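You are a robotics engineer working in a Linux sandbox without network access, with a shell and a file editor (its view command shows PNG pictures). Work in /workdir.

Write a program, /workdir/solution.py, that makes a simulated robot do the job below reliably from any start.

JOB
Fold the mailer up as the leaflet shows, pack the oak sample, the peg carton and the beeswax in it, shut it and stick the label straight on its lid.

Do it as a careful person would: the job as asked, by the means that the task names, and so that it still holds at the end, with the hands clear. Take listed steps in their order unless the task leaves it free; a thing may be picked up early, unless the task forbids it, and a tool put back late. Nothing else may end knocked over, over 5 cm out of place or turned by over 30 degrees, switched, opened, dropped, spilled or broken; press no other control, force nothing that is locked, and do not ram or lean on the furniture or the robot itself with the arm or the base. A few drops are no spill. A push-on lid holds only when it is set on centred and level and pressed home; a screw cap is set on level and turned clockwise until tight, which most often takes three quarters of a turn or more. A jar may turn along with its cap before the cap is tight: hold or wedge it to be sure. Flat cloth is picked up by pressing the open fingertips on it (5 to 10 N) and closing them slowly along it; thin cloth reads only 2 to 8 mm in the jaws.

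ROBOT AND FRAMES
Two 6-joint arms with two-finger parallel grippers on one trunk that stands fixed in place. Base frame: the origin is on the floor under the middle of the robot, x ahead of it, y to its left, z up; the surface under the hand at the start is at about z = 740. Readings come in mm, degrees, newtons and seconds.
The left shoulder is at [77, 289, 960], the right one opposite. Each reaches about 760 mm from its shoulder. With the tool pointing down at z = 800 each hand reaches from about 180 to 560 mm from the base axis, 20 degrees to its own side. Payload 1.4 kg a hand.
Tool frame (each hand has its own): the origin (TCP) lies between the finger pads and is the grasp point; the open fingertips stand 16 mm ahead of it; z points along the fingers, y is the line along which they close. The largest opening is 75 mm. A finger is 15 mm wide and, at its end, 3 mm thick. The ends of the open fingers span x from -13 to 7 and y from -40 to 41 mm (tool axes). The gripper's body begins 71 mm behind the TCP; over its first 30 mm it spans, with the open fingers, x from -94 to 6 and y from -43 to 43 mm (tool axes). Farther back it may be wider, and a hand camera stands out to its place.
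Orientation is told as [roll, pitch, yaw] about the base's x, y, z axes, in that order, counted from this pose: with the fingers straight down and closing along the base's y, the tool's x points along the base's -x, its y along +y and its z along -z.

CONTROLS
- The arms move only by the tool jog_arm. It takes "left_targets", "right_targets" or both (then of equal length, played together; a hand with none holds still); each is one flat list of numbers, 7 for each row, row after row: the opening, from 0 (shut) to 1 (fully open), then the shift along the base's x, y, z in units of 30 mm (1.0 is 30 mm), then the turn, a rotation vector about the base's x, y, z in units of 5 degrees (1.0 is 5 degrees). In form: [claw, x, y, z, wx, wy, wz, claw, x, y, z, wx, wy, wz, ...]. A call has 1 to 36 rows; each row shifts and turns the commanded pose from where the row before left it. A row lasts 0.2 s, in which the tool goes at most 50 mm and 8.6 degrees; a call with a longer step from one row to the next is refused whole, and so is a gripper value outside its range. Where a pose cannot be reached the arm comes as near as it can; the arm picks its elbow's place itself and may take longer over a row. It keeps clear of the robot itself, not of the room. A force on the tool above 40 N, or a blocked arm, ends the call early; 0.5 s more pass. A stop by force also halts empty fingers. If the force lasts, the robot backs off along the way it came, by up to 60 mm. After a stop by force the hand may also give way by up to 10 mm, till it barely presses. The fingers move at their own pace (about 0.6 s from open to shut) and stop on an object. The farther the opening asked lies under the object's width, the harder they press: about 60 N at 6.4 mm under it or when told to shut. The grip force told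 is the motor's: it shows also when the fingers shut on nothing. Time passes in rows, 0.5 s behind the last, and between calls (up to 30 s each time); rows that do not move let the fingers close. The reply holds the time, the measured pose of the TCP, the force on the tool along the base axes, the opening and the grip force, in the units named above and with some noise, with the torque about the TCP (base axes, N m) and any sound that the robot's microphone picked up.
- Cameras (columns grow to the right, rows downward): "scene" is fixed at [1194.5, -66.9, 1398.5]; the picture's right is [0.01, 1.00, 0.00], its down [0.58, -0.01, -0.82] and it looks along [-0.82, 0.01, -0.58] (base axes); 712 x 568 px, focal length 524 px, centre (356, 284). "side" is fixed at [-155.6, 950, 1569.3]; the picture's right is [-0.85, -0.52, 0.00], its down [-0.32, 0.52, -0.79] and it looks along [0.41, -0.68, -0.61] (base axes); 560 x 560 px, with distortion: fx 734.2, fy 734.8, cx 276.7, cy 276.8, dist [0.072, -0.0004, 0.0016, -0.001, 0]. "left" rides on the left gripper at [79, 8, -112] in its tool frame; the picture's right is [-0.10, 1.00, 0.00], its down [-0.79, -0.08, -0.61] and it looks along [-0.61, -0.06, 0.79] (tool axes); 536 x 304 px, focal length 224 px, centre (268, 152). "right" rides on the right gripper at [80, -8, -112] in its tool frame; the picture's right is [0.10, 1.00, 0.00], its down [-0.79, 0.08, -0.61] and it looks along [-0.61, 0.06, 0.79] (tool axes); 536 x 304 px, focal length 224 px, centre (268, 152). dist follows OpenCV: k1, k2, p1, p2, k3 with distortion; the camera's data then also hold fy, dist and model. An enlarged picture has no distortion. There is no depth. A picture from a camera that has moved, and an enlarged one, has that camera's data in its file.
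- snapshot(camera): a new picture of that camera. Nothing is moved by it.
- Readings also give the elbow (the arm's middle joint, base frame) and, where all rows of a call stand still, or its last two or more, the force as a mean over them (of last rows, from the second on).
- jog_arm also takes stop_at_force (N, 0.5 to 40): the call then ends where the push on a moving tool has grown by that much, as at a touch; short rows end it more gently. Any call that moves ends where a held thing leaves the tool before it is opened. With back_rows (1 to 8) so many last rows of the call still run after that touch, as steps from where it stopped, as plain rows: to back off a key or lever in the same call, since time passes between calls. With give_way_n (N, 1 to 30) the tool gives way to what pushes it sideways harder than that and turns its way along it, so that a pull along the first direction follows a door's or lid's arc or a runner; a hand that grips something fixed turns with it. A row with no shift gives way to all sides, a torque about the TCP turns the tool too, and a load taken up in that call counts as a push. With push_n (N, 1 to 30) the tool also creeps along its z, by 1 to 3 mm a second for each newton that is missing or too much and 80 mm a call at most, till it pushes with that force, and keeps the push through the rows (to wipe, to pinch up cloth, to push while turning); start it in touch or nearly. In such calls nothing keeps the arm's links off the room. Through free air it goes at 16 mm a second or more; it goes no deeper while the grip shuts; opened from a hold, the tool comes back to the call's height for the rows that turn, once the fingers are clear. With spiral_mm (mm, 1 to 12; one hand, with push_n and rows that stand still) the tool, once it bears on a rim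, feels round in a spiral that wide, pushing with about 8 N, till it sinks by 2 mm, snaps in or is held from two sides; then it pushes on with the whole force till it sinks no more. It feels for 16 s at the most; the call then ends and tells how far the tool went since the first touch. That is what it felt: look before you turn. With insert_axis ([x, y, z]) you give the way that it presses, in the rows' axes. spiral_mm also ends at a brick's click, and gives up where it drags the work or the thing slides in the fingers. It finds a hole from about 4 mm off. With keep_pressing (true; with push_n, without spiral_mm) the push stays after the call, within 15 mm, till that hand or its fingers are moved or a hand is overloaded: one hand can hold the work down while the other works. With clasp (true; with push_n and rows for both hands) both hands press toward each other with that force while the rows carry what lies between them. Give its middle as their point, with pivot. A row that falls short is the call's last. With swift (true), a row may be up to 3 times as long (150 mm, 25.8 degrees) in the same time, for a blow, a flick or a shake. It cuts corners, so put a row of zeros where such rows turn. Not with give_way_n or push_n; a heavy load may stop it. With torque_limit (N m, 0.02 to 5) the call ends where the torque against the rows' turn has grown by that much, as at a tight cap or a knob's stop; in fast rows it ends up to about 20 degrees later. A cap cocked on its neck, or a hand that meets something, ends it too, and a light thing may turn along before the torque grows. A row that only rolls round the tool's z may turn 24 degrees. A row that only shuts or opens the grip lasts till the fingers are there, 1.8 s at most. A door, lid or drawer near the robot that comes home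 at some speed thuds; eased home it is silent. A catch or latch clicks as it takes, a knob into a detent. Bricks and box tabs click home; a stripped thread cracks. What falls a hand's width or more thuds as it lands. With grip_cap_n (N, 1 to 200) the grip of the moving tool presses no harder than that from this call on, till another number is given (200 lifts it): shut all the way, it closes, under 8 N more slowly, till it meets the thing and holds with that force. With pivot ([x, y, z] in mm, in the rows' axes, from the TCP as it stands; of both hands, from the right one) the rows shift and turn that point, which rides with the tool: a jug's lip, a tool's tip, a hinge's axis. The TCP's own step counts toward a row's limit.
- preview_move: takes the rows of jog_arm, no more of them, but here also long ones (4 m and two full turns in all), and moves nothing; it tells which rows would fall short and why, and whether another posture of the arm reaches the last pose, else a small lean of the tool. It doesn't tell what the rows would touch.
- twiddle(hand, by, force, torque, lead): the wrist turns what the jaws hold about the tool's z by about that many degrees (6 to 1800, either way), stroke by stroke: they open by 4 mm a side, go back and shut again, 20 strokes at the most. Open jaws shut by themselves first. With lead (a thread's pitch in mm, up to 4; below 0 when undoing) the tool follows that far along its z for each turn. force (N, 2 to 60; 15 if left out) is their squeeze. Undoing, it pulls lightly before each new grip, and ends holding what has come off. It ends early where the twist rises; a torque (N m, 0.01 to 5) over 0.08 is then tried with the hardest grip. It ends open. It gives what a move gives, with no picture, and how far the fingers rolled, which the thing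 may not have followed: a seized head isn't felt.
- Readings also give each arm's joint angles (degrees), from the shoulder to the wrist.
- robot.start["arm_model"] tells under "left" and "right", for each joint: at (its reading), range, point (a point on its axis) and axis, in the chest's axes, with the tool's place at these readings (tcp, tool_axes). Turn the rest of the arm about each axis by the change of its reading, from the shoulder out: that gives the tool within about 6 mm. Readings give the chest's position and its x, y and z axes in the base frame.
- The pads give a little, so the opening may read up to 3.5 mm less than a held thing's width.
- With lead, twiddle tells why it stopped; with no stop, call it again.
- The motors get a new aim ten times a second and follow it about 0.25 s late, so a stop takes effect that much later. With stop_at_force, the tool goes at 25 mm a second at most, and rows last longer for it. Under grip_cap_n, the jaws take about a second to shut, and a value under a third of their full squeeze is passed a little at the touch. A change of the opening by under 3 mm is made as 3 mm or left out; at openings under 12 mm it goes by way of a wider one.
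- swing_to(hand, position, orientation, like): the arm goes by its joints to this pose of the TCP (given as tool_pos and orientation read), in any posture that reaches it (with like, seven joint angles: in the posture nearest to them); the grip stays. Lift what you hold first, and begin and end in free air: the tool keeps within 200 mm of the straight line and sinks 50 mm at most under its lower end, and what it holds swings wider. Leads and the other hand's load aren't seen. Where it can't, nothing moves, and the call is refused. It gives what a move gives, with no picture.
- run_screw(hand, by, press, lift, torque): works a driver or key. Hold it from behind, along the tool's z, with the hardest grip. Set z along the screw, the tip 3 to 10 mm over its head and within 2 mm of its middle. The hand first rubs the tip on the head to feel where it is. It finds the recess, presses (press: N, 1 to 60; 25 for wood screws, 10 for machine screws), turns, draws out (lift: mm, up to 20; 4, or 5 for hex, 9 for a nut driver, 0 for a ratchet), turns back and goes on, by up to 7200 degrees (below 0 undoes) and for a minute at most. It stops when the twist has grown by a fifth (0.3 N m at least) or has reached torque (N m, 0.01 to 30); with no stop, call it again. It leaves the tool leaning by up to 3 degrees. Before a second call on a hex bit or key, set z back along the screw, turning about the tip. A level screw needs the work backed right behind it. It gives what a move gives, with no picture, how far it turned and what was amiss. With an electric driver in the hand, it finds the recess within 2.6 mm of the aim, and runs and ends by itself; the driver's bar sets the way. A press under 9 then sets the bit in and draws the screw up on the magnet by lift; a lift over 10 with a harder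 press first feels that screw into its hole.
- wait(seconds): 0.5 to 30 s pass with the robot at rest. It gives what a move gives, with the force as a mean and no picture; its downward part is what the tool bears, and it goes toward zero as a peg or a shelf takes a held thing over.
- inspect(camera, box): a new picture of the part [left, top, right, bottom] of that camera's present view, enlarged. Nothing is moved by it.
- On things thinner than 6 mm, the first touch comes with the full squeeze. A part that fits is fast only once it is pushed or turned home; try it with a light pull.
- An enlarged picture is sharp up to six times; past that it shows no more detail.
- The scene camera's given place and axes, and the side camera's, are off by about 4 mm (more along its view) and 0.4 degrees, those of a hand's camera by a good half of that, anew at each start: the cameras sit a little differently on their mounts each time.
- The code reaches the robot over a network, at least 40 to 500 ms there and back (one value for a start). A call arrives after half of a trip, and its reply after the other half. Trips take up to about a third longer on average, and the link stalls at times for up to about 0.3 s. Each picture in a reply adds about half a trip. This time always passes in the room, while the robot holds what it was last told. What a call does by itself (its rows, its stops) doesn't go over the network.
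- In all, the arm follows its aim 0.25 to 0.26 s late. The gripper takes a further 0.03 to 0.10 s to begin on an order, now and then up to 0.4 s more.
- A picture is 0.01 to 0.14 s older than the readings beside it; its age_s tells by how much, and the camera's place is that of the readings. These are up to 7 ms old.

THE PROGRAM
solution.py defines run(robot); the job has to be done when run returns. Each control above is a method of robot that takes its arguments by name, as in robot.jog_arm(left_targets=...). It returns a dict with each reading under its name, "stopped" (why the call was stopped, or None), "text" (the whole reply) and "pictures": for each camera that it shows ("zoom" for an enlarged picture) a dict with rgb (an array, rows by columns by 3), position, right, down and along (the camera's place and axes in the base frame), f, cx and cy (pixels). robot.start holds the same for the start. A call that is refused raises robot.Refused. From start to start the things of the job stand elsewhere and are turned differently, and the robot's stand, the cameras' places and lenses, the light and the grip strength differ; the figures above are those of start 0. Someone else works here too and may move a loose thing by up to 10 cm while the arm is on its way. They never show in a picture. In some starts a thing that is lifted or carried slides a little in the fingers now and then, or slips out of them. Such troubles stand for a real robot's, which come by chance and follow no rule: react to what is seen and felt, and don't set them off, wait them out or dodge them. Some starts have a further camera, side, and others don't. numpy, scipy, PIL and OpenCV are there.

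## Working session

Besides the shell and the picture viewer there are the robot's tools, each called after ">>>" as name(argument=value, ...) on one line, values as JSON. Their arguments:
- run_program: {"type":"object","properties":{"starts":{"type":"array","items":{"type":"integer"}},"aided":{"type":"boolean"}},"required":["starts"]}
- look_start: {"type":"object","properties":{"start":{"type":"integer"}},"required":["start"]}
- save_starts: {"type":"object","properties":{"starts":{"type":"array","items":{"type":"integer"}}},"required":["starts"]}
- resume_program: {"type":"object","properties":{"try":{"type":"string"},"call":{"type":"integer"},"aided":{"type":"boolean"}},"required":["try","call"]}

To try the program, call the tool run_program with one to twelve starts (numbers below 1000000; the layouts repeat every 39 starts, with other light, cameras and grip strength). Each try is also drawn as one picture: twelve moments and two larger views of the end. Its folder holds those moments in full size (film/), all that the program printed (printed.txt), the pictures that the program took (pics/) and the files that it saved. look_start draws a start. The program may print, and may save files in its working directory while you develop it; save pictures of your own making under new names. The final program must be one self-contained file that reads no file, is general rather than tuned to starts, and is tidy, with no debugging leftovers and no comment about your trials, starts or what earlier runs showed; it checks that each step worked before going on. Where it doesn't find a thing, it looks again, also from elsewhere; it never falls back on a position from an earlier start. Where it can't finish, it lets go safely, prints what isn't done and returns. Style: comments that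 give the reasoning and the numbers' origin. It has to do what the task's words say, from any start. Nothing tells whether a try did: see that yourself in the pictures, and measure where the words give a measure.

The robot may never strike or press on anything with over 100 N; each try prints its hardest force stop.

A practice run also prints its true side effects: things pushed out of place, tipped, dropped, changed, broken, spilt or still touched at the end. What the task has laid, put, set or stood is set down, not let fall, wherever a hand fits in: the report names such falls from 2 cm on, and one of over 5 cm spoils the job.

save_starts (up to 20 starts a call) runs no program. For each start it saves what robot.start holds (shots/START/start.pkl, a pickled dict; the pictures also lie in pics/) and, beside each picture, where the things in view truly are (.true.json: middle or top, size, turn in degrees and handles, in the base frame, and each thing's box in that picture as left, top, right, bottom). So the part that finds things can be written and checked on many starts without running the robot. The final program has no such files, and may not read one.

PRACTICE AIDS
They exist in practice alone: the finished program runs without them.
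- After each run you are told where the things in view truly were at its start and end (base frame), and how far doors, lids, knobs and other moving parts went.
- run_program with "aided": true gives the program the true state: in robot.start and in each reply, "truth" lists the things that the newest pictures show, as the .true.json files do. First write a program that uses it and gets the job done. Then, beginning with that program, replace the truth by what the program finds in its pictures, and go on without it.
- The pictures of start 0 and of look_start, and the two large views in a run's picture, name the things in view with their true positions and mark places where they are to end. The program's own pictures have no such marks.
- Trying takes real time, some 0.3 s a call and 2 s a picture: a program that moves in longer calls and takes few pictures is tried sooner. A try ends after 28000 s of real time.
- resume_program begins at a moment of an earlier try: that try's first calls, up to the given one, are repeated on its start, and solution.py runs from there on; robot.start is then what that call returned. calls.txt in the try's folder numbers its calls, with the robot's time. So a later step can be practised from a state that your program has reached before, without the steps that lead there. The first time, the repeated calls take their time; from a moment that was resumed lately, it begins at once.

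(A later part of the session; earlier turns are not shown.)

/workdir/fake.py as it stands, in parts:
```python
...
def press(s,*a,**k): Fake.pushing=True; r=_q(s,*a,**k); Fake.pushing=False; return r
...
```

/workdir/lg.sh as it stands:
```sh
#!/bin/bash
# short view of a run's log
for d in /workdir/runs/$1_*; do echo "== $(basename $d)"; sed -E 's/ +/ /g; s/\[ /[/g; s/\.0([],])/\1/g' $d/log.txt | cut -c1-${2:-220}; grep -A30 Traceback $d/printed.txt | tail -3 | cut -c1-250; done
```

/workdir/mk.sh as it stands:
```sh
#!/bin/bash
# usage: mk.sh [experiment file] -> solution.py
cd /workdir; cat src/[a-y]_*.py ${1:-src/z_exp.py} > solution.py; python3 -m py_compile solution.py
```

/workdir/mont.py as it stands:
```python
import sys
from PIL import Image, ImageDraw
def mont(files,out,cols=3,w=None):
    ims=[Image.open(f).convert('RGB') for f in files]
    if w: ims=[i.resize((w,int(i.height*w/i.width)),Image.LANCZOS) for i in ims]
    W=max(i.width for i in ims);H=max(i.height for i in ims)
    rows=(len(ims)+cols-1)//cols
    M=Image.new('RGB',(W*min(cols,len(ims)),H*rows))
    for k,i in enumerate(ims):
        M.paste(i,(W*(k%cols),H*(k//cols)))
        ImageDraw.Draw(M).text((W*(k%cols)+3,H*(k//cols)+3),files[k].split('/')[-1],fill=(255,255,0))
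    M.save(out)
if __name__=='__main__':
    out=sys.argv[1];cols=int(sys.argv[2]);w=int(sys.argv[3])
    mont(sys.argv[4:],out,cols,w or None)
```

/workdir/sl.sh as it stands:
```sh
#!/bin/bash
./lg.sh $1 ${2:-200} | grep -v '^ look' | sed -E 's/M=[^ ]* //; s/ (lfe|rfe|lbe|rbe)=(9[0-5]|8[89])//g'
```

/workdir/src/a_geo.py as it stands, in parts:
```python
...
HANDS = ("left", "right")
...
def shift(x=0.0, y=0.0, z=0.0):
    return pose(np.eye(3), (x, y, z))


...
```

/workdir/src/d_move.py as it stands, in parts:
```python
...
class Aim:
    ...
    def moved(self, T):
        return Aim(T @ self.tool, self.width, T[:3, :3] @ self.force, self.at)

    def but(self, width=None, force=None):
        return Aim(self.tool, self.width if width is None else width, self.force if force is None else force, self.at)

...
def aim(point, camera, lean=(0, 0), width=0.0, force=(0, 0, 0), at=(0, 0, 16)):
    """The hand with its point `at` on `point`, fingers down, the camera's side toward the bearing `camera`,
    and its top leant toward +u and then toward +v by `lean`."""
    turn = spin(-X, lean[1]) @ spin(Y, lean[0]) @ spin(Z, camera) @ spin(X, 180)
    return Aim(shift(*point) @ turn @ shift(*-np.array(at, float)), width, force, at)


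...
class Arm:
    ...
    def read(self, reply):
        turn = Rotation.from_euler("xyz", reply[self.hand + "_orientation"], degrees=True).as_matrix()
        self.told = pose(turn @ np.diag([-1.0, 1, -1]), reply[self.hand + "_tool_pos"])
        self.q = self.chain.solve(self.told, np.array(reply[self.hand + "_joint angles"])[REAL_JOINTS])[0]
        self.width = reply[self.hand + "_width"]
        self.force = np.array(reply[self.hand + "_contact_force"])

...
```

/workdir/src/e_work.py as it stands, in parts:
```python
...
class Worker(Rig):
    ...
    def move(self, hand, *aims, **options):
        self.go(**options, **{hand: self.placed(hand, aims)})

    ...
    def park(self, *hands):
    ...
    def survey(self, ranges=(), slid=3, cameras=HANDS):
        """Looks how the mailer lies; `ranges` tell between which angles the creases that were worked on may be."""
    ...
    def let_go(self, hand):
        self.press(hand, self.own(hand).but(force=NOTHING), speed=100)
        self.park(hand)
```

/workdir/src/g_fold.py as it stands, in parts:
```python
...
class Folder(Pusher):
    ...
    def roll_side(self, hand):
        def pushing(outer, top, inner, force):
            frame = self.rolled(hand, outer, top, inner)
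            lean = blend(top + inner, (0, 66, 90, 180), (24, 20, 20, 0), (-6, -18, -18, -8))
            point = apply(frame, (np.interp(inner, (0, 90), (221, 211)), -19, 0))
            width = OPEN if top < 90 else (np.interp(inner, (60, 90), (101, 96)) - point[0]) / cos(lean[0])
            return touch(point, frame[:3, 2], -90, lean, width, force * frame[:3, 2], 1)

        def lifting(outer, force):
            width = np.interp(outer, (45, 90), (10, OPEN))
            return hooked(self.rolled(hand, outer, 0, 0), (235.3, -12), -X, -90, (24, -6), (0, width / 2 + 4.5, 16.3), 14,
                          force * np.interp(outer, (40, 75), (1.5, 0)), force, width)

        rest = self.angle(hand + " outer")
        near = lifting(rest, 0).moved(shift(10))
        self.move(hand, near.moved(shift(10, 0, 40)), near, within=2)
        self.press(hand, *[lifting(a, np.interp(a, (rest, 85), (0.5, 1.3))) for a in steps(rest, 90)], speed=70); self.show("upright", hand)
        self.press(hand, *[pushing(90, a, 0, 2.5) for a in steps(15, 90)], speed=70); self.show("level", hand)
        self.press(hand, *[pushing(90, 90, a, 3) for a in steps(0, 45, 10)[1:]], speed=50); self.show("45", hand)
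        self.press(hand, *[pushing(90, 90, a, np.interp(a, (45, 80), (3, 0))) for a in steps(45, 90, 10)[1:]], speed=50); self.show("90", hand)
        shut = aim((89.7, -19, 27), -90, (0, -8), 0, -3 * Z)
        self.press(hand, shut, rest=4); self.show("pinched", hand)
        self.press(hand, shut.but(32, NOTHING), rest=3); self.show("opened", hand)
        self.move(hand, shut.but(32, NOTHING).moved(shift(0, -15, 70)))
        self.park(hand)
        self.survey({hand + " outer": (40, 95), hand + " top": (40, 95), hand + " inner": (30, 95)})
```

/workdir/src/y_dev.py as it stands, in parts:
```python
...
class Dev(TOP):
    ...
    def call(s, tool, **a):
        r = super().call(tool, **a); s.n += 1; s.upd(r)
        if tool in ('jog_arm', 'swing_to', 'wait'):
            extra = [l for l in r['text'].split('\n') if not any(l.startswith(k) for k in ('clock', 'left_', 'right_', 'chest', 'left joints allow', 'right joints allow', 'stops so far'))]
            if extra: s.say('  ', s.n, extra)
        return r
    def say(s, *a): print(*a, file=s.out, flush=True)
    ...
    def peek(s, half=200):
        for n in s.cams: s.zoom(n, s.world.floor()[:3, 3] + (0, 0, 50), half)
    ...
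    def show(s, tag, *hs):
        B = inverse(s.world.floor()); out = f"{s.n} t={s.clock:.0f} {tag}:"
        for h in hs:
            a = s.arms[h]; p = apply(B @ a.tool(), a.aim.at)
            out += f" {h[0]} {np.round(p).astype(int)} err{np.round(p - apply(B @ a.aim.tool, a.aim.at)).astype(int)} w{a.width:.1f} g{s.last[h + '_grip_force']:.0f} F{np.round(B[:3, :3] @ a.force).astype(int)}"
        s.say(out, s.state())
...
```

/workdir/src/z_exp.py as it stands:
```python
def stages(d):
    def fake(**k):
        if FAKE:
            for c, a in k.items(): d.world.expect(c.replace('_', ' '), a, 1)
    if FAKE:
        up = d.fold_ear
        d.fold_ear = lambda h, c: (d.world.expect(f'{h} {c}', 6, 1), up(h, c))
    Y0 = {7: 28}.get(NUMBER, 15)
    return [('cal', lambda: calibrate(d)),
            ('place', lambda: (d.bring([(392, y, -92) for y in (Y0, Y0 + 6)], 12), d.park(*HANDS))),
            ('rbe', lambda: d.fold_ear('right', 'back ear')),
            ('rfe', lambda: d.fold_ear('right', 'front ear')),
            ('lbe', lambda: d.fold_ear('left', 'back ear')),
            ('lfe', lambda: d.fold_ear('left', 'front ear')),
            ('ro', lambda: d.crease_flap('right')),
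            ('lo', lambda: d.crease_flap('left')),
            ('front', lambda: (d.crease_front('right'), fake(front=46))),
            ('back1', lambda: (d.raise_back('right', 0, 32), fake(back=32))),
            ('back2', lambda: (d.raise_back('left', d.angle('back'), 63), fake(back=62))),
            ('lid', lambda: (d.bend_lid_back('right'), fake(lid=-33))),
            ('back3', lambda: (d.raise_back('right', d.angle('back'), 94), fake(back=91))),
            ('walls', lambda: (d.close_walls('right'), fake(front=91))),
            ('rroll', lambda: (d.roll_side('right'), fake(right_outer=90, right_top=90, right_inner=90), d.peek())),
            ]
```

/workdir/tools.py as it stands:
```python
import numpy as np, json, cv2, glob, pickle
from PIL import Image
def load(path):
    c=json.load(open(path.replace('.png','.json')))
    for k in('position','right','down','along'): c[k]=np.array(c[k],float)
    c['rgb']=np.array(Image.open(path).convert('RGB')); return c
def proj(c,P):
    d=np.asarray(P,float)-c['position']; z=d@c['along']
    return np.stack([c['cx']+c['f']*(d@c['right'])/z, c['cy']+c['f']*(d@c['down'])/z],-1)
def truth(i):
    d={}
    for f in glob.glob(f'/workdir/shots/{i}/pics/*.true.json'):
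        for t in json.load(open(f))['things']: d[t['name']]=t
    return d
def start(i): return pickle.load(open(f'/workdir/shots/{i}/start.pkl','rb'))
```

```bash
cd /workdir; ./sl.sh 041 | awk '/== 041/{p=0; print} /lfe done/{p=1} p||/done|Hind/' | uniq
```

```text
== 041_start34
== cal done at call 14 t=16
== place done at call 25 t=34
== rbe done at call 71 t=99
== rfe done at call 104 t=149
== lbe done at call 162 t=227
== lfe done at call 199 t=284
202 t=292 pinched: l [88 -100 44] err[0 0 0] w2.1 g49 F[0 0 2] rfe=104
203 t=294 lifted: l [69 -96 80] err[0 -1 0] w2.1 g50 F[1 0 -3] rfe=111
205 t=299 edge: r [222 0 29] err[-8 0 -1] w32.1 g0 F[2 -2 1] rfe=111 row=-5
206 t=301 down: r [210 0 41] err[-11 0 0] w32.1 g1 F[0 -1 -4] l [67 -101 40] err[-7 -1 -2] w2.1 g50 F[-1 1 11] rfe=111 riw=6 rwt=7 row=12
207 t=304 top: r [157 -2 111] err[-4 -2 -3] w32.1 g0 F[2 1 -4] l [67 -101 40] err[-7 -1 -2] w2.1 g50 F[-3 1 11] rfe=111 riw=8 rwt=9 row=46
== ro done at call 218 t=322
222 t=333 pinched: r [-90 -99 43] err[-1 1 -1] w2.1 g50 F[5 -4 1] lfe=104 row=19
223 t=335 lifted: r [-70 -95 78] err[-1 1 -2] w2.1 g50 F[-1 -1 -4] lfe=111 row=19
225 t=339 edge: l [-224 1 32] err[6 1 3] w31.7 g1 F[-2 1 2] lfe=111 low=-2 row=19
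226 t=341 down: l [-211 -1 42] err[10 -1 0] w31.8 g1 F[-2 0 -2] r [-67 -101 39] err[7 -1 -2] w2.1 g50 F[4 -3 11] lfe=110 liw=6 lwt=7 low=13 row=18
227 t=344 top: l [-158 -1 112] err[2 -1 -2] w31.7 g0 F[-1 0 -3] r [-67 -101 39] err[7 -1 -2] w2.1 g50 F[5 -3 10] lfe=110 liw=8 lwt=9 low=47 row=18
== lo done at call 238 t=363
242 t=376 pinched: r [89 -106 41] err[1 0 -3] w2.9 g6 F[-1 0 2] low=19 row=18
243 t=378 front 32: r [89 -71 61] err[1 5 -2] w2.9 g5 F[4 -11 -2] fw=23 row=18 low=19
244 t=380 front 63: r [90 -40 60] err[1 2 -3] w2.8 g5 F[3 -10 -2] row=18 fw=45 low=19
245 t=381 front 95: r [90 -10 42] err[2 2 -3] w2.8 g4 F[3 -11 2] row=18 fw=70 low=19
246 t=383 up: r [90 0 18] err[1 12 -20] w2.8 g5 F[-2 4 5] row=18 fw=86 low=19
== front done at call 255 t=399
259 t=408 pinched: r [89 105 43] err[0 -1 -1] w2.1 g50 F[3 -4 2] row=18 low=19
260 t=411 back 32: r [88 -12 -1] err[0 0 -1] w2.1 g50 F[-3 4 4] row=18 bw=32 low=19
== back1 done at call 263 t=414
267 t=423 pinched: l [-89 75 62] err[-1 1 -1] w2.1 g50 F[2 3 1] row=18 low=19 bw=32
272 t=432 took over: l [-91 22 -2] err[-2 1 -2] w2.1 g50 F[1 3 6] low=19 bw=32 row=18
273 t=435 back 63: l [-91 19 0] err[-2 1 0] w2.1 g50 F[1 5 4] low=19 bw=62
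== back2 done at call 276 t=438
278 t=444 bent: r [68 177 66] err[0 0 0] w0.0 g36 F[-1 0 5] l [-89 18 0] err[-2 1 0] w2.1 g50 F[2 4 5] low=19 li=-64 bw=62
== lid done at call 283 t=451
286 t=459 pinched: r [88 45 64] err[0 2 1] w2.1 g50 F[2 -4 0] low=19 row=18 bw=62
291 t=468 took over: r [89 24 1] err[0 3 1] w2.1 g50 F[-3 4 7] row=18 bw=62 low=19
292 t=471 back 94: r [89 31 4] err[0 2 4] w2.1 g51 F[-1 4 9] row=18 bw=92 low=19
== back3 done at call 295 t=474
300 t=481 landed: l [-90 33 66] err[-1 -2 -1] w64.8 g0 F[1 1 18] row=18 low=19
304 t=489 alone: l [-90 33 66] err[-1 -2 -1] w64.7 g0 F[1 -1 19] low=19 bw=92 li=-32
308 t=498 pinched: r [89 -66 63] err[0 0 -2] w2.8 g6 F[1 -2 2] low=19 row=18 fw=41
309 t=500 front 59: r [91 -45 62] err[2 0 -1] w2.9 g6 F[4 -7 0] low=19 row=18 fw=56
310 t=502 front 77: r [94 -22 55] err[5 6 -2] w3.0 g5 F[4 -7 2] row=18 low=19 fw=73
311 t=503 front 95: r [93 -6 44] err[5 6 -1] w3.0 g5 F[5 -9 2] row=18 low=19 fw=89
312 t=504 up: r [93 -10 33] err[5 2 -6] w3.0 g4 F[0 2 9] row=18 low=19 fw=88
313 t=506 both: l [-91 0 66] err[-2 -3 -1] w64.7 g0 F[1 4 19] row=18 low=19 fw=88
317 t=514 alone: l [-91 0 65] err[-3 -3 -1] w64.7 g0 F[2 3 19] low=19 fw=88 bw=91
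== walls done at call 320 t=516
323 t=525 upright: r [93 -11 132] err[-2 1 2] w75.0 g0 F[2 -4 0] riw=6 rwt=7 low=19 row=84
324 t=528 level: r [40 -18 70] err[5 1 -5] w71.0 g0 F[1 1 2] rwt=87 riw=11 row=89 low=19 fw=89
325 t=530 45: r [55 -18 39] err[5 1 -2] w49.2 g1 F[2 -5 3] riw=40 row=89 rwt=98 low=19 fw=89
326 t=532 90: r [78 -17 35] err[-4 2 6] w19.7 g39 F[5 -8 4] riw=74 row=89 rwt=90 low=19 fw=89
327 t=534 pinched: r [92 -18 32] err[2 1 5] w8.5 g49 F[3 -2 6] riw=106 row=90 rwt=74 low=19
328 t=535 opened: r [87 -16 31] err[-3 3 4] w31.5 g0 F[2 -3 0] riw=103 row=90 rwt=77 low=19 fw=88
== rroll done at call 335 t=544
== 041_start37
== cal done at call 14 t=13
== place done at call 42 t=55
== rbe done at call 109 t=132
== rfe done at call 141 t=175
== lbe done at call 189 t=237
== lfe done at call 220 t=279
225 t=290 pinched: l [90 -101 43] err[0 -1 -1] w2.1 g56 F[-4 -2 1] rfe=103
226 t=292 lifted: l [71 -95 80] err[2 1 0] w2.1 g56 F[0 -1 -3] rfe=111
229 t=297 edge: r [224 0 30] err[-7 0 1] w31.6 g0 F[2 -1 0] rfe=111 rwt=-2 row=-6
230 t=299 down: r [212 -1 43] err[-9 -1 2] w31.6 g1 F[2 0 -2] l [65 -100 39] err[-9 0 -3] w2.1 g56 F[-4 -1 12] rfe=110 riw=6 rwt=7 row=12
231 t=301 top: r [159 -2 114] err[-2 -2 -1] w31.6 g0 F[2 -2 -3] l [65 -100 39] err[-9 0 -3] w2.1 g56 F[-4 -1 12] rfe=110 riw=9 rwt=10 row=45
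== ro done at call 242 t=319
246 t=328 pinched: r [-90 -99 44] err[-1 1 1] w1.9 g56 F[1 -2 0] lfe=104 lbe=96 row=18
247 t=330 lifted: r [-70 -93 79] err[-1 3 -1] w1.9 g56 F[-1 1 -3] lfe=111 lbe=96 row=18
252 t=338 edge: l [-226 1 32] err[4 1 3] w32.4 g1 F[-3 4 -1] lfe=111 low=-2 lbe=96 row=18
253 t=340 down: l [-212 -1 40] err[9 -1 -1] w32.4 g0 F[-2 0 -3] r [-68 -100 40] err[6 0 -1] w2.1 g56 F[4 -2 11] lfe=110 liw=6 lwt=7 low=13 lbe=96 row=18
254 t=342 top: l [-157 -1 113] err[3 -1 -1] w32.4 g0 F[-2 0 -3] r [-68 -100 40] err[6 0 -2] w2.1 g56 F[3 -1 10] lfe=110 liw=8 lwt=9 low=48 lbe=96 row=18
== lo done at call 265 t=359
271 t=374 pinched: r [89 -105 45] err[1 1 1] w3.1 g3 F[0 3 0] low=20 lbe=96 row=18
272 t=375 front 32: r [90 -72 61] err[2 4 -2] w3.0 g4 F[6 -12 -1] fw=18 row=18 low=20 lbe=96
273 t=377 front 63: r [89 -36 60] err[0 5 -3] w3.0 g3 F[4 -11 1] row=18 fw=26 low=20 lbe=96
 274 ['stopped in row 5 (right hand): the held thing left the tool; the commanded pose is now the measured one']
    raise Hindered(reply["stopped"] or "a pose was out of reach")
<run_path>.Hindered: stopped in row 5 (right hand): the held thing left the tool; the commanded pose is now the measured one
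```

```bash
cd /workdir; ls runs/041_start34/pics | tail -4; python3 mont.py tmp/m.png 2 700 $(ls runs/041_start34/pics/*zoom*.png | tail -2) ; tail -5 runs/041_start34/log.txt | cut -c1-300
```

```text
378_zoom.json
378_zoom.png
379_zoom.json
379_zoom.png
326 t=532 90: r [ 78 -17  35] err[-4  2  6] w19.7 g39 F[ 5 -8  4] M=385,2,743,-89,1 rfe=90 riw=74 row=89 rwt=90 rbe=90 lfe=90 lbe=88 low=19 fw=89
327 t=534 pinched: r [ 92 -18  32] err[2 1 5] w8.5 g49 F[ 3 -2  6] M=385,2,741,-89,0 rfe=90 riw=106 row=90 rwt=74 rbe=90 lfe=90 lbe=88 low=19
328 t=535 opened: r [ 87 -16  31] err[-3  3  4] w31.5 g0 F[ 2 -3  0] M=385,2,742,-89,0 riw=103 rfe=90 row=90 rwt=77 rbe=90 lfe=90 lbe=88 low=19 fw=88
   look 332 134/279 [384.8   4.8 -88.4] fr=89 ba=90 li=-28 rfe=97 rbe=93 ro=40 lfe=92 lbe=93 lo=20 | M=385,2,742,-89,0 lfe=90 lbe=88 low=19 fw=89 bw=90 rwt=78
== rroll done at call 335 t=544
```

View /workdir/tmp/m.png

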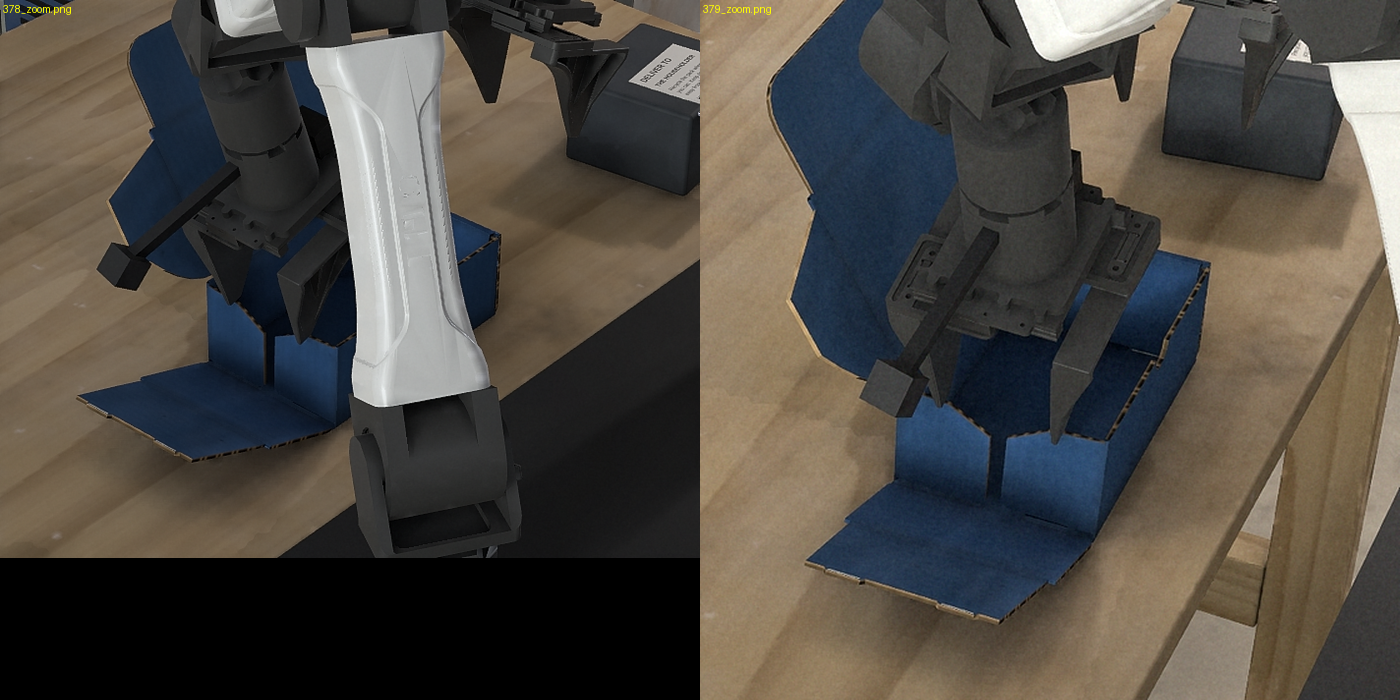

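```bash
cd /workdir; ls runs/041_start34; sed -n '324,330p' runs/041_start34/calls.txt | cut -c1-300; grep -il 'click' -r runs/041_start34 | head; python3 - <<'E'
from tools import *
s=start(34); print([k for k in s]); print(s['text'][:1500])
t=truth(34)
for k in ('mailer','mailer right inner wall','mailer inside'): print(t.get(k))
E
```

```text
calls.txt
film
film.png
log.pkl
log.txt
pics
printed.txt
solution.py
324 528.3 s jog_arm
325 530.1 s jog_arm
326 532.0 s jog_arm
327 533.8 s jog_arm
328 535.4 s jog_arm
329 536.6 s jog_arm
330 540.4 s jog_arm
runs/041_start34/log.pkl
['stopped', 'text', 'clock', 'left_tool_pos', 'left_orientation', 'left_contact_force', 'left_wrist_torque', 'left_width', 'left_grip_force', 'left_joint angles', 'left_elbow', 'right_tool_pos', 'right_orientation', 'right_contact_force', 'right_wrist_torque', 'right_width', 'right_grip_force', 'right_joint angles', 'right_elbow', 'chest position', 'chest axes', 'pictures', 'arm_model']
clock: 0.0
left_tool_pos: [286.3, 272.3, 1004.7]
left_orientation: [-0.4, -0.4, 0.0]
left_contact_force: [-0.3, -0.1, 0.1]
left_wrist_torque: [-0.04, -0.02, 0.01]
left_width: 75.0
left_grip_force: 0.1
left_joint angles: [5.6, -0.4, 0.0, 99.3, 80.6, 89.7, 5.6]
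left_elbow: [78.1, 298.1, 1224.1]
right_tool_pos: [271.5, -43.8, 990.2]
right_orientation: [0.2, -0.8, 0.2]
right_contact_force: [0.7, 0.4, -0.9]
right_wrist_torque: [0.01, -0.01, -0.01]
right_width: 75.0
right_grip_force: 0.1
right_joint angles: [45.3, 19.5, 0.0, 79.2, 80.6, 90.5, 45.1]
right_elbow: [136.2, -223.0, 1208.9]
chest position: [-0.0, -0.1, 960.0]
chest axes: [[1.0, -0.0004, 0.0], [0.0004, 1.0, 0.0], [0.0, 0.0, 1.0]]
{'name': 'mailer', 'centre': [366.0, 63.0, 741.0], 'size': [186.0, 118.0, 3.0], 'yaw': -76.0, 'tilt': 0, 'foot_top_z': [740.0, 743.0], 'box': [94, 59, 219, 149]}
{'name': 'mailer right inner wall', 'centre': [414.0, -134.0, 741.0], 'handles': [[420.0, -160.0, 741.0]], 'moves': 'turns', 'axis': [-0.97, -0.24, 0.0], 'pivot': [406.0, -101.0, 741.0], 'now': 0.0, 'shut_open': [90.0, 0.0], 'box': [40, 115, 110, 166]}
{'name': 'mailer inside', 'top': [370.0, 64.0, 743.0], 'size': [142.0, 91.0], 'yaw': -76.0}
```

```bash
cd /workdir; python3 - <<'E'
s=open('src/y_dev.py').read()
s=s.replace("            if extra: s.say('  ', s.n, extra)\n","            extra += [(k, v) for k, v in r.items() if k not in s.robot.start and k not in ('truth',)]\n            if extra: s.say('  ', s.n, extra)\n")
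open('src/y_dev.py','w').write(s)
s=open('src/z_exp.py').read()
s=s.replace("""d.peek())),
""","""d.say(d.last['text']))),
            ('free', lambda: (d.let_go('left'), d.survey(), d.peek())),
""")
open('src/z_exp.py','w').write(s)
s=open('src/g_fold.py').read()
s=s.replace("""self.press(hand, shut, rest=4); self.show("pinched", hand)""","""self.say(self.last['text']); self.press(hand, shut, rest=4); self.show("pinched", hand); self.say(self.last['text'])""")
open('src/g_fold.py','w').write(s)
E
./mk.sh
```

```text
(no output)
```

>>> resume_program(try="runs/041_start34", call=320, aided=true)

```text
start 34: the program ran to its end; ended at 550 s after 20 calls; force stops 0; side effects: none; picture: runs/042_start34/film.png
truly, at the start (base frame, mm): mailer middle [366.0, 63.0, 741.0], turned -76.0 degrees; oak sample middle [540.0, 313.0, 748.0], turned 170.0 degrees; mailer inside top [370.0, 64.0, 743.0], turned -76.0 degrees; peg carton middle [464.0, 442.0, 748.0], turned 104.0 degrees; beeswax middle [366.0, 399.0, 748.0], turned 145.0 degrees; label middle [344.0, -378.0, 815.0], turned -82.0 degrees; mailer right front ear middle [304.0, -72.0, 741.0], turned to -0.0 degrees (shut 90.0, open 0.0); mailer front wall middle [275.0, 41.0, 741.0], turned to 0.0 degrees (shut 90.0, open 0.0); mailer left inner wall middle [317.0, 260.0, 741.0], turned to 0.0 degrees (shut 90.0, open 0.0); mailer left wall top middle [326.0, 224.0, 741.0], turned to 0.0 degrees (shut 90.0, open 0.0); mailer right outer wall middle [396.0, -61.0, 741.0], turned to -0.0 degrees (shut 90.0, open 0.0); mailer left outer wall middle [335.0, 187.0, 741.0], turned to -0.0 degrees (shut 90.0, open 0.0); mailer right wall top middle [405.0, -98.0, 741.0], turned to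 0.0 degrees (shut 90.0, open 0.0); mailer left front ear middle [249.0, 154.0, 741.0], turned to -0.0 degrees (shut 90.0, open 0.0); mailer right inner wall middle [414.0, -134.0, 741.0], turned to 0.0 degrees (shut 90.0, open 0.0); mailer left back ear middle [428.0, 198.0, 741.0], turned to 0.0 degrees (shut 90.0, open 0.0)
truly, at the end (base frame, mm): mailer middle [384.0, 1.0, 741.0], turned -89.0 degrees; oak sample middle [540.0, 313.0, 748.0], turned 170.0 degrees; mailer inside top [388.0, 1.0, 743.0], turned -89.0 degrees; peg carton middle [464.0, 442.0, 748.0], turned 104.0 degrees; beeswax middle [366.0, 399.0, 748.0], turned 145.0 degrees; label middle [344.0, -378.0, 815.0], turned -82.0 degrees; mailer left inner wall middle [380.0, 198.0, 778.0], turned to 1.0 degrees (shut 90.0, open 0.0); mailer left wall top middle [380.0, 163.0, 765.0], turned to 0.9 degrees (shut 90.0, open 0.0); mailer right wall top middle [387.0, -89.0, 811.0], turned to 77.9 degrees (shut 90.0, open 0.0); mailer left outer wall middle [381.0, 127.0, 753.0], turned to 18.8 degrees (shut 90.0, open 0.0); mailer right outer wall middle [387.0, -92.0, 776.0], turned to 89.7 degrees (shut 90.0, open 0.0); mailer right inner wall middle [387.0, -85.0, 778.0], turned to 101.4 degrees (shut 90.0, open 0.0); mailer right front ear middle [350.0, -90.0, 778.0], turned to 89.8 degrees (shut 90.0, open 0.0); mailer right back ear middle [424.0, -88.0, 778.0], turned to 89.6 degrees (shut 90.0, open 0.0); mailer left front ear middle [345.0, 89.0, 778.0], turned to 92.0 degrees (shut 90.0, open 0.0); mailer right lid wing middle [489.0, -104.0, 856.0], turned to 1.3 degrees (shut 90.0, open 0.0)
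truly, parts that move: mailer right front ear turns from 90 (shut) to 0 (open) degrees: -0 at the start, -0 to 172 on the way, 89.8 at the end; mailer front wall turns from 90 (shut) to 0 (open) degrees: 0 at the start, -0.9 to 89 on the way, 82.9 at the end; mailer left inner wall turns from 90 (shut) to 0 (open) degrees: 0 at the start, 0 to 8.2 on the way, 1 at the end; mailer left wall top turns from 90 (shut) to 0 (open) degrees: 0 at the start, -0.1 to 9 on the way, 0.9 at the end; mailer right outer wall turns from 90 (shut) to 0 (open) degrees: -0 at the start, -4.7 to 90 on the way, 89.7 at the end; mailer left outer wall turns from 90 (shut) to 0 (open) degrees: -0 at the start, -2.1 to 47.3 on the way, 18.8 at the end; mailer right wall top turns from 90 (shut) to 0 (open) degrees: 0 at the start, -1.4 to 98 on the way, 77.9 at the end; mailer left front ear turns from 90 (shut) to 0 (open) degrees: -0 at the start, -0 to 172 on the way, 92 at the end
```

```bash
cd /workdir; ./lg.sh 042 | grep -vE '^(left_|chest|right_(tool|ori|wri|joi|elb))'; python3 mont.py tmp/m.png 2 700 $(ls runs/042_start34/pics/*zoom*.png | tail -2)
```

```text
== 042_start34
resumed /workdir/ckpt/34_walls_516.3.pkl 516.3
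 321 [("right joints allow a turn about the tool's z of", [120, -120])]
 322 [("right joints allow a turn about the tool's z of", [130, -120])]
 323 [("right joints allow a turn about the tool's z of", [100, -140])]
323 t=525 upright: r [93 -13 131] err[-2 -1 1] w74.9 g0 F[2 -4 2] M=385,1,742,-89,0 riw=6 lfe=91 lbe=89 rwt=7 low=19 row=84 rfe=89
 324 [("right joints allow a turn about the tool's z of", [90, -150])]
324 t=528 level: r [37 -18 71] err[3 1 -4] w71.0 g0 F[-1 1 3] M=385,1,741,-89,0 rwt=86 riw=12 rfe=90 row=89 lfe=90 lbe=88 rbe=91 low=19 fw=89
 325 [("right joints allow a turn about the tool's z of", [90, -150])]
325 t=530 45: r [55 -19 38] err[5 0 -3] w49.4 g0 F[1 -3 2] M=385,1,741,-89,0 rfe=90 riw=41 row=89 rwt=98 rbe=90 lfe=90 lbe=88 low=19 fw=89
 326 [("right joints allow a turn about the tool's z of", [80, -150])]
326 t=532 90: r [78 -18 35] err[-5 1 6] w19.9 g47 F[6 -3 4] M=385,2,744,-89,1 rfe=90 riw=76 row=89 rwt=90 rbe=90 lfe=90 lbe=88 low=19 fw=89
clock: 531.9
right_contact_force: [-3, -5.8, 3.9]
right_width: 19.9
right_grip_force: 47.3
right joints allow a turn about the tool's z of: [80, -150]
 327 [('left_mean force', [2.62, -0.98, 19.75]), ('right_mean force', [-3.13, -3.66, 7.03]), ("right joints allow a turn about the tool's z of", [80, -150])]
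327 t=534 pinched: r [92 -20 30] err[2 -1 3] w8.5 g50 F[3 -3 7] M=385,2,741,-89,0 rfe=90 riw=105 row=90 rwt=75 rbe=90 lfe=90 lbe=88 low=19
clock: 533.7
right_contact_force: [-2.7, -2.8, 7.1]
right_mean force: [-3.13, -3.66, 7.03]
right_width: 8.5
right_grip_force: 50.3
right joints allow a turn about the tool's z of: [80, -150]
 328 [('left_mean force', [1.96, -0.94, 20.4]), ('right_mean force', [-2.33, -2.75, -0.29]), ("right joints allow a turn about the tool's z of", [80, -150])]
328 t=535 opened: r [88 -18 30] err[-2 1 3] w31.5 g0 F[2 -2 0] M=385,2,742,-89,0 rfe=90 riw=103 row=90 rwt=77 rbe=90 lfe=90 lbe=88 low=19 fw=88
 329 [("right joints allow a turn about the tool's z of", [80, -160])]
 330 [("right joints allow a turn about the tool's z of", [210, -30])]
 look 332 130/258 [384.7 4.7 -88.6] fr=89 ba=90 li=-28 rfe=97 rbe=93 ro=42 lfe=92 lbe=93 lo=20 | M=385,2,742,-89,0 lfe=90 lbe=88 low=19 fw=88 rwt=78 bw=90 row=90
clock: 540.2
right_contact_force: [-5.1, -0.1, 0.2]
right_width: 75.0
right_grip_force: 0.1
right joints allow a turn about the tool's z of: [210, -30]
 333 [('left_mean force', [1.86, -0.89, 20.22]), ('right_mean force', [-4.28, 0.04, -0.11])]
== rroll done at call 333 t=543
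 334 [("left joints allow a turn about the tool's z of", [60, -180])]
 335 [("left joints allow a turn about the tool's z of", [40, -200])]
 look 337 99/270 [383.6 0.3 -89.1] fr=89 ba=90 li=-28 rfe=97 rbe=93 ro=42 lfe=92 lbe=93 lo=20 | M=384,1,741,-89,0 rwt=78 low=19 row=90 riw=101 rfe=90 rbe=90 lfe=92
 340 [('left_mean force', [4.09, -1.45, -0.79]), ('right_mean force', [-3.85, -0.08, -0.27])]
== free done at call 340 t=549
```

View /workdir/tmp/m.png

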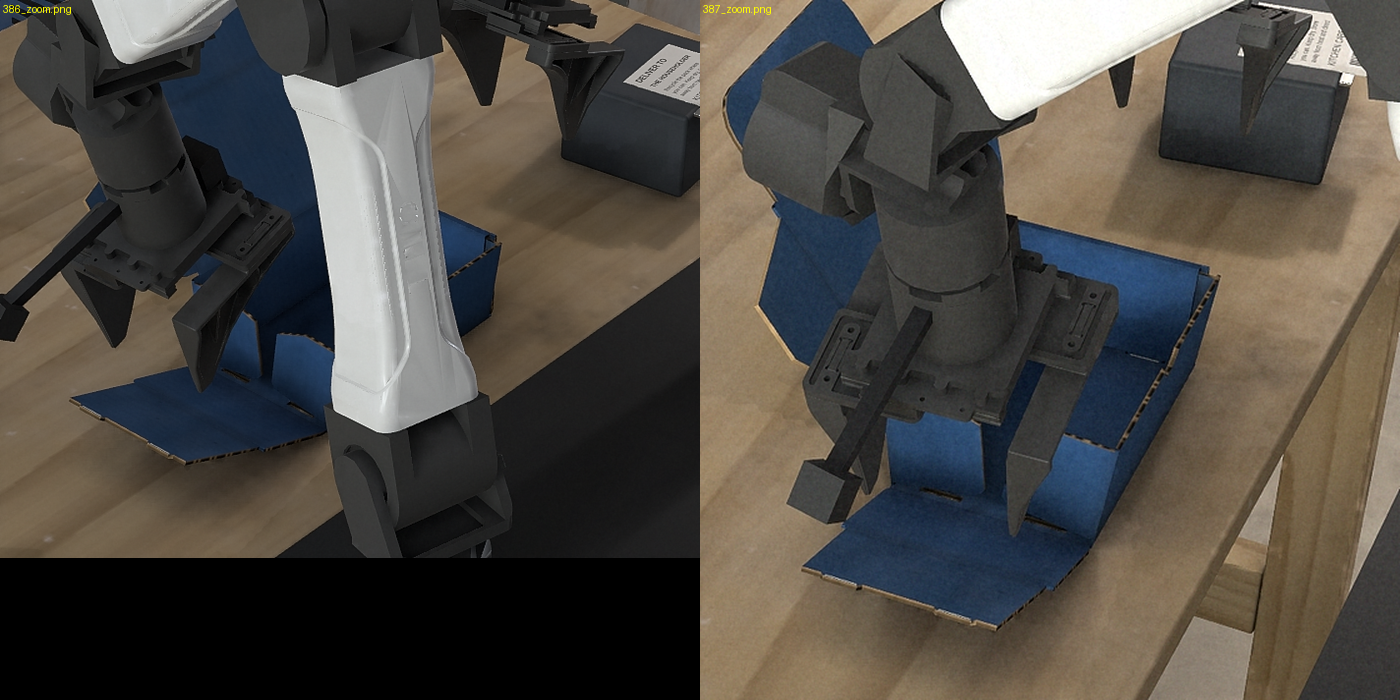

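```bash
cd /workdir; python3 - <<'E'
s=open('src/y_dev.py').read()
s=s.replace("            extra += [(k, v) for k, v in r.items() if k not in s.robot.start and k not in ('truth',)]\n","            extra += [(k, v) for k, v in r.items() if k not in s.robot.start and k != 'truth' and not k.startswith(HANDS)]\n")
open('src/y_dev.py','w').write(s)
s=open('src/g_fold.py').read()
s=s.replace("""self.say(self.last['text']); self.press(hand, shut, rest=4); self.show("pinched", hand); self.say(self.last['text'])""","""self.press(hand, shut, rest=4); self.show("pinched", hand)""")
open('src/g_fold.py','w').write(s)
s=open('src/z_exp.py').read()
s=s.replace("""            ('free', lambda: (d.let_go('left'), d.survey(), d.peek())),
""","""            ('free', lambda: home(d)),
""")
s+='''def home(d):
    down = aim((87, 0, 72), -90, (0, -8), 0)
    d.move('right', down.moved(shift(z=40)), down.moved(shift(z=6)), within=1.5)
    for f in (3, 8, 14, 20, 27):
        d.press('right', down.but(force=-f * Z), rest=2); d.show(f'f{f}', 'right')
    d.let_go('right'); d.survey(); d.let_go('left')
    d.move('left', aim((0, 0, 110), 0, (25, 0), 75)); d.call('snapshot', camera='left'); d.call('inspect', camera='left', box=[168, 0, 368, 150])
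    d.move('left', aim((-10, 0, 50), 0, (30, 0), 60)); d.call('snapshot', camera='left');d.call('inspect', camera='left', box=[168, 50, 368, 200]); d.park('left')
'''
open('src/z_exp.py','w').write(s)
E
./mk.sh
```

```text
(no output)
```

>>> resume_program(try="runs/042_start34", call=333, aided=true)

```text
start 34: the program ran to its end; ended at 577 s after 23 calls; force stops 0; side effects: none; picture: runs/043_start34/film.png
truly, at the start (base frame, mm): mailer middle [366.0, 63.0, 741.0], turned -76.0 degrees; oak sample middle [540.0, 313.0, 748.0], turned 170.0 degrees; mailer inside top [370.0, 64.0, 743.0], turned -76.0 degrees; peg carton middle [464.0, 442.0, 748.0], turned 104.0 degrees; beeswax middle [366.0, 399.0, 748.0], turned 145.0 degrees; label middle [344.0, -378.0, 815.0], turned -82.0 degrees; mailer right front ear middle [304.0, -72.0, 741.0], turned to -0.0 degrees (shut 90.0, open 0.0); mailer front wall middle [275.0, 41.0, 741.0], turned to 0.0 degrees (shut 90.0, open 0.0); mailer left inner wall middle [317.0, 260.0, 741.0], turned to 0.0 degrees (shut 90.0, open 0.0); mailer left wall top middle [326.0, 224.0, 741.0], turned to 0.0 degrees (shut 90.0, open 0.0); mailer right outer wall middle [396.0, -61.0, 741.0], turned to -0.0 degrees (shut 90.0, open 0.0); mailer left outer wall middle [335.0, 187.0, 741.0], turned to -0.0 degrees (shut 90.0, open 0.0); mailer right wall top middle [405.0, -98.0, 741.0], turned to 0.0 degrees (shut 90.0, open 0.0); mailer left front ear middle [249.0, 154.0, 741.0], turned to -0.0 degrees (shut 90.0, open 0.0); mailer right inner wall middle [414.0, -134.0, 741.0], turned to 0.0 degrees (shut 90.0, open 0.0); mailer left back ear middle [428.0, 198.0, 741.0], turned to 0.0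 degrees (shut 90.0, open 0.0)
truly, at the end (base frame, mm): mailer middle [385.0, 2.0, 741.0], turned -89.0 degrees; oak sample middle [540.0, 313.0, 748.0], turned 170.0 degrees; mailer inside top [389.0, 2.0, 743.0], turned -89.0 degrees; peg carton middle [464.0, 442.0, 748.0], turned 104.0 degrees; beeswax middle [366.0, 399.0, 748.0], turned 145.0 degrees; label middle [344.0, -378.0, 815.0], turned -82.0 degrees; mailer left inner wall middle [380.0, 199.0, 778.0], turned to 1.0 degrees (shut 90.0, open 0.0); mailer left wall top middle [381.0, 164.0, 765.0], turned to 0.9 degrees (shut 90.0, open 0.0); mailer right wall top middle [387.0, -88.0, 810.0], turned to 93.8 degrees (shut 90.0, open 0.0); mailer left outer wall middle [382.0, 128.0, 753.0], turned to 18.8 degrees (shut 90.0, open 0.0); mailer right outer wall middle [387.0, -92.0, 776.0], turned to 89.6 degrees (shut 90.0, open 0.0); mailer right lid wing middle [476.0, -104.0, 860.0], turned to 1.3 degrees (shut 90.0, open 0.0); mailer right front ear middle [354.0, -89.0, 775.0], turned to 89.5 degrees (shut 90.0, open 0.0); mailer left lid wing middle [471.0, 112.0, 860.0], turned to 1.2 degrees (shut 90.0, open 0.0); mailer right inner wall middle [387.0, -85.0, 776.0], turned to 85.6 degrees (shut 90.0, open 0.0); mailer left front ear middle [349.0, 91.0, 775.0], turned to 90.2 degrees (shut 90.0, open 0.0)
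truly, parts that move: mailer right front ear turns from 90 (shut) to 0 (open) degrees: -0 at the start, -0 to 90 on the way, 89.5 at the end; mailer front wall turns from 90 (shut) to 0 (open) degrees: 0 at the start, 0 to 89 on the way, 88.5 at the end; mailer left inner wall turns from 90 (shut) to 0 (open) degrees: 0 at the start, 0 to 1 on the way, 1 at the end; mailer left wall top turns from 90 (shut) to 0 (open) degrees: 0 at the start, 0 to 0.9 on the way, 0.9 at the end; mailer right outer wall turns from 90 (shut) to 0 (open) degrees: -0 at the start, -0 to 90 on the way, 89.6 at the end; mailer left outer wall turns from 90 (shut) to 0 (open) degrees: -0 at the start, -0 to 18.8 on the way, 18.8 at the end; mailer right wall top turns from 90 (shut) to 0 (open) degrees: 0 at the start, 0 to 98 on the way, 93.8 at the end; mailer left front ear turns from 90 (shut) to 0 (open) degrees: -0 at the start, -0 to 90.8 on the way, 90.2 at the end
```

```bash
cd /workdir; ./lg.sh 043; python3 mont.py tmp/m.png 2 700 $(ls runs/043_start34/pics/*.png | tail -4)
```

```text
== 043_start34
resumed /workdir/ckpt/34_rroll_542.9.pkl 542.9
 338 ['heard: click, click', ('heard', 'click, click')]
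338 t=552 f3: r [87 0 74] err[0 0 2] w0.0 g38 F[0 1 5] M=385,2,741,-89,0 rwt=82 riw=97 row=90 lfe=90 lbe=88 rfe=90 rbe=90 low=19
339 t=553 f8: r [88 -1 73] err[1 -1 1] w0.0 g39 F[-1 1 11] M=385,2,741,-89,0 rwt=82 riw=97 row=90 lfe=89 lbe=88 rfe=90 rbe=90 low=19
340 t=555 f14: r [88 -1 71] err[1 -1 -1] w0.0 g39 F[-1 2 16] M=385,2,741,-89,0 rwt=95 riw=86 row=90 lfe=89 lbe=88 rfe=90 rbe=90 low=19
341 t=556 f20: r [88 -1 70] err[1 -1 -2] w0.0 g39 F[0 -2 22] M=385,2,741,-89,0 rwt=95 riw=86 row=90 lfe=89 lbe=88 rfe=90 rbe=90 low=19
342 t=558 f27: r [89 -3 68] err[2 -3 -4] w0.0 g38 F[-1 2 27] M=385,2,741,-89,0 rwt=95 riw=86 row=90 lfe=89 lbe=88 rfe=90 rbe=90 low=19
 look 346 122/254 [384.7 4.3 -88.6] fr=89 ba=90 li=-27 rfe=97 rbe=93 ro=42 lfe=92 lbe=93 lo=20 | M=385,2,742,-89,0 lfe=89 lbe=87 low=19 fw=89 bw=90 rwt=94 row=90
== free done at call 356 t=577
```

View /workdir/tmp/m.png

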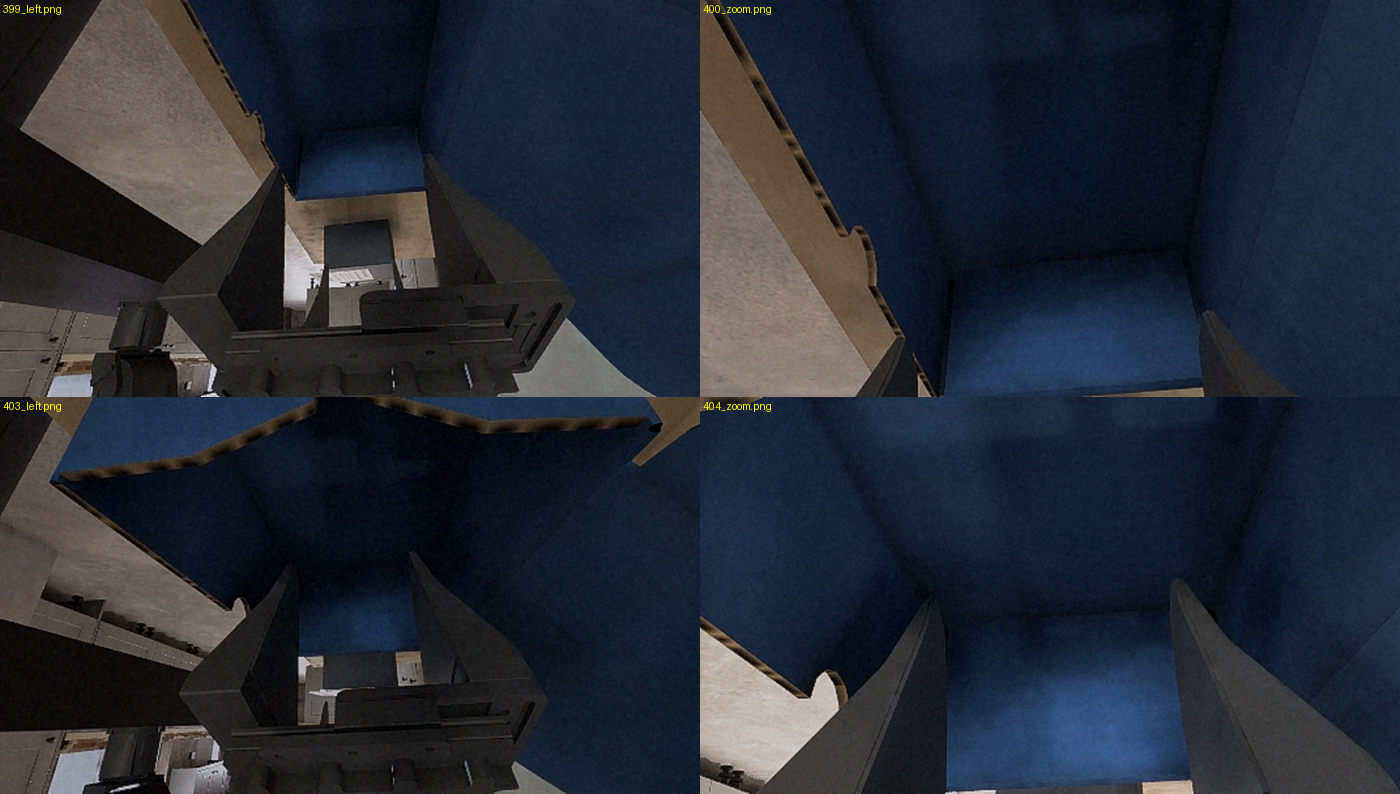

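```bash
cd /workdir
python3 mont.py tmp/m2.png 2 640 runs/003_start4/pics/003_zoom.png runs/003_start4/pics/005_zoom.png runs/003_start4/pics/010_zoom.png runs/003_start4/pics/012_zoom.png
```

```text
(no output)
```

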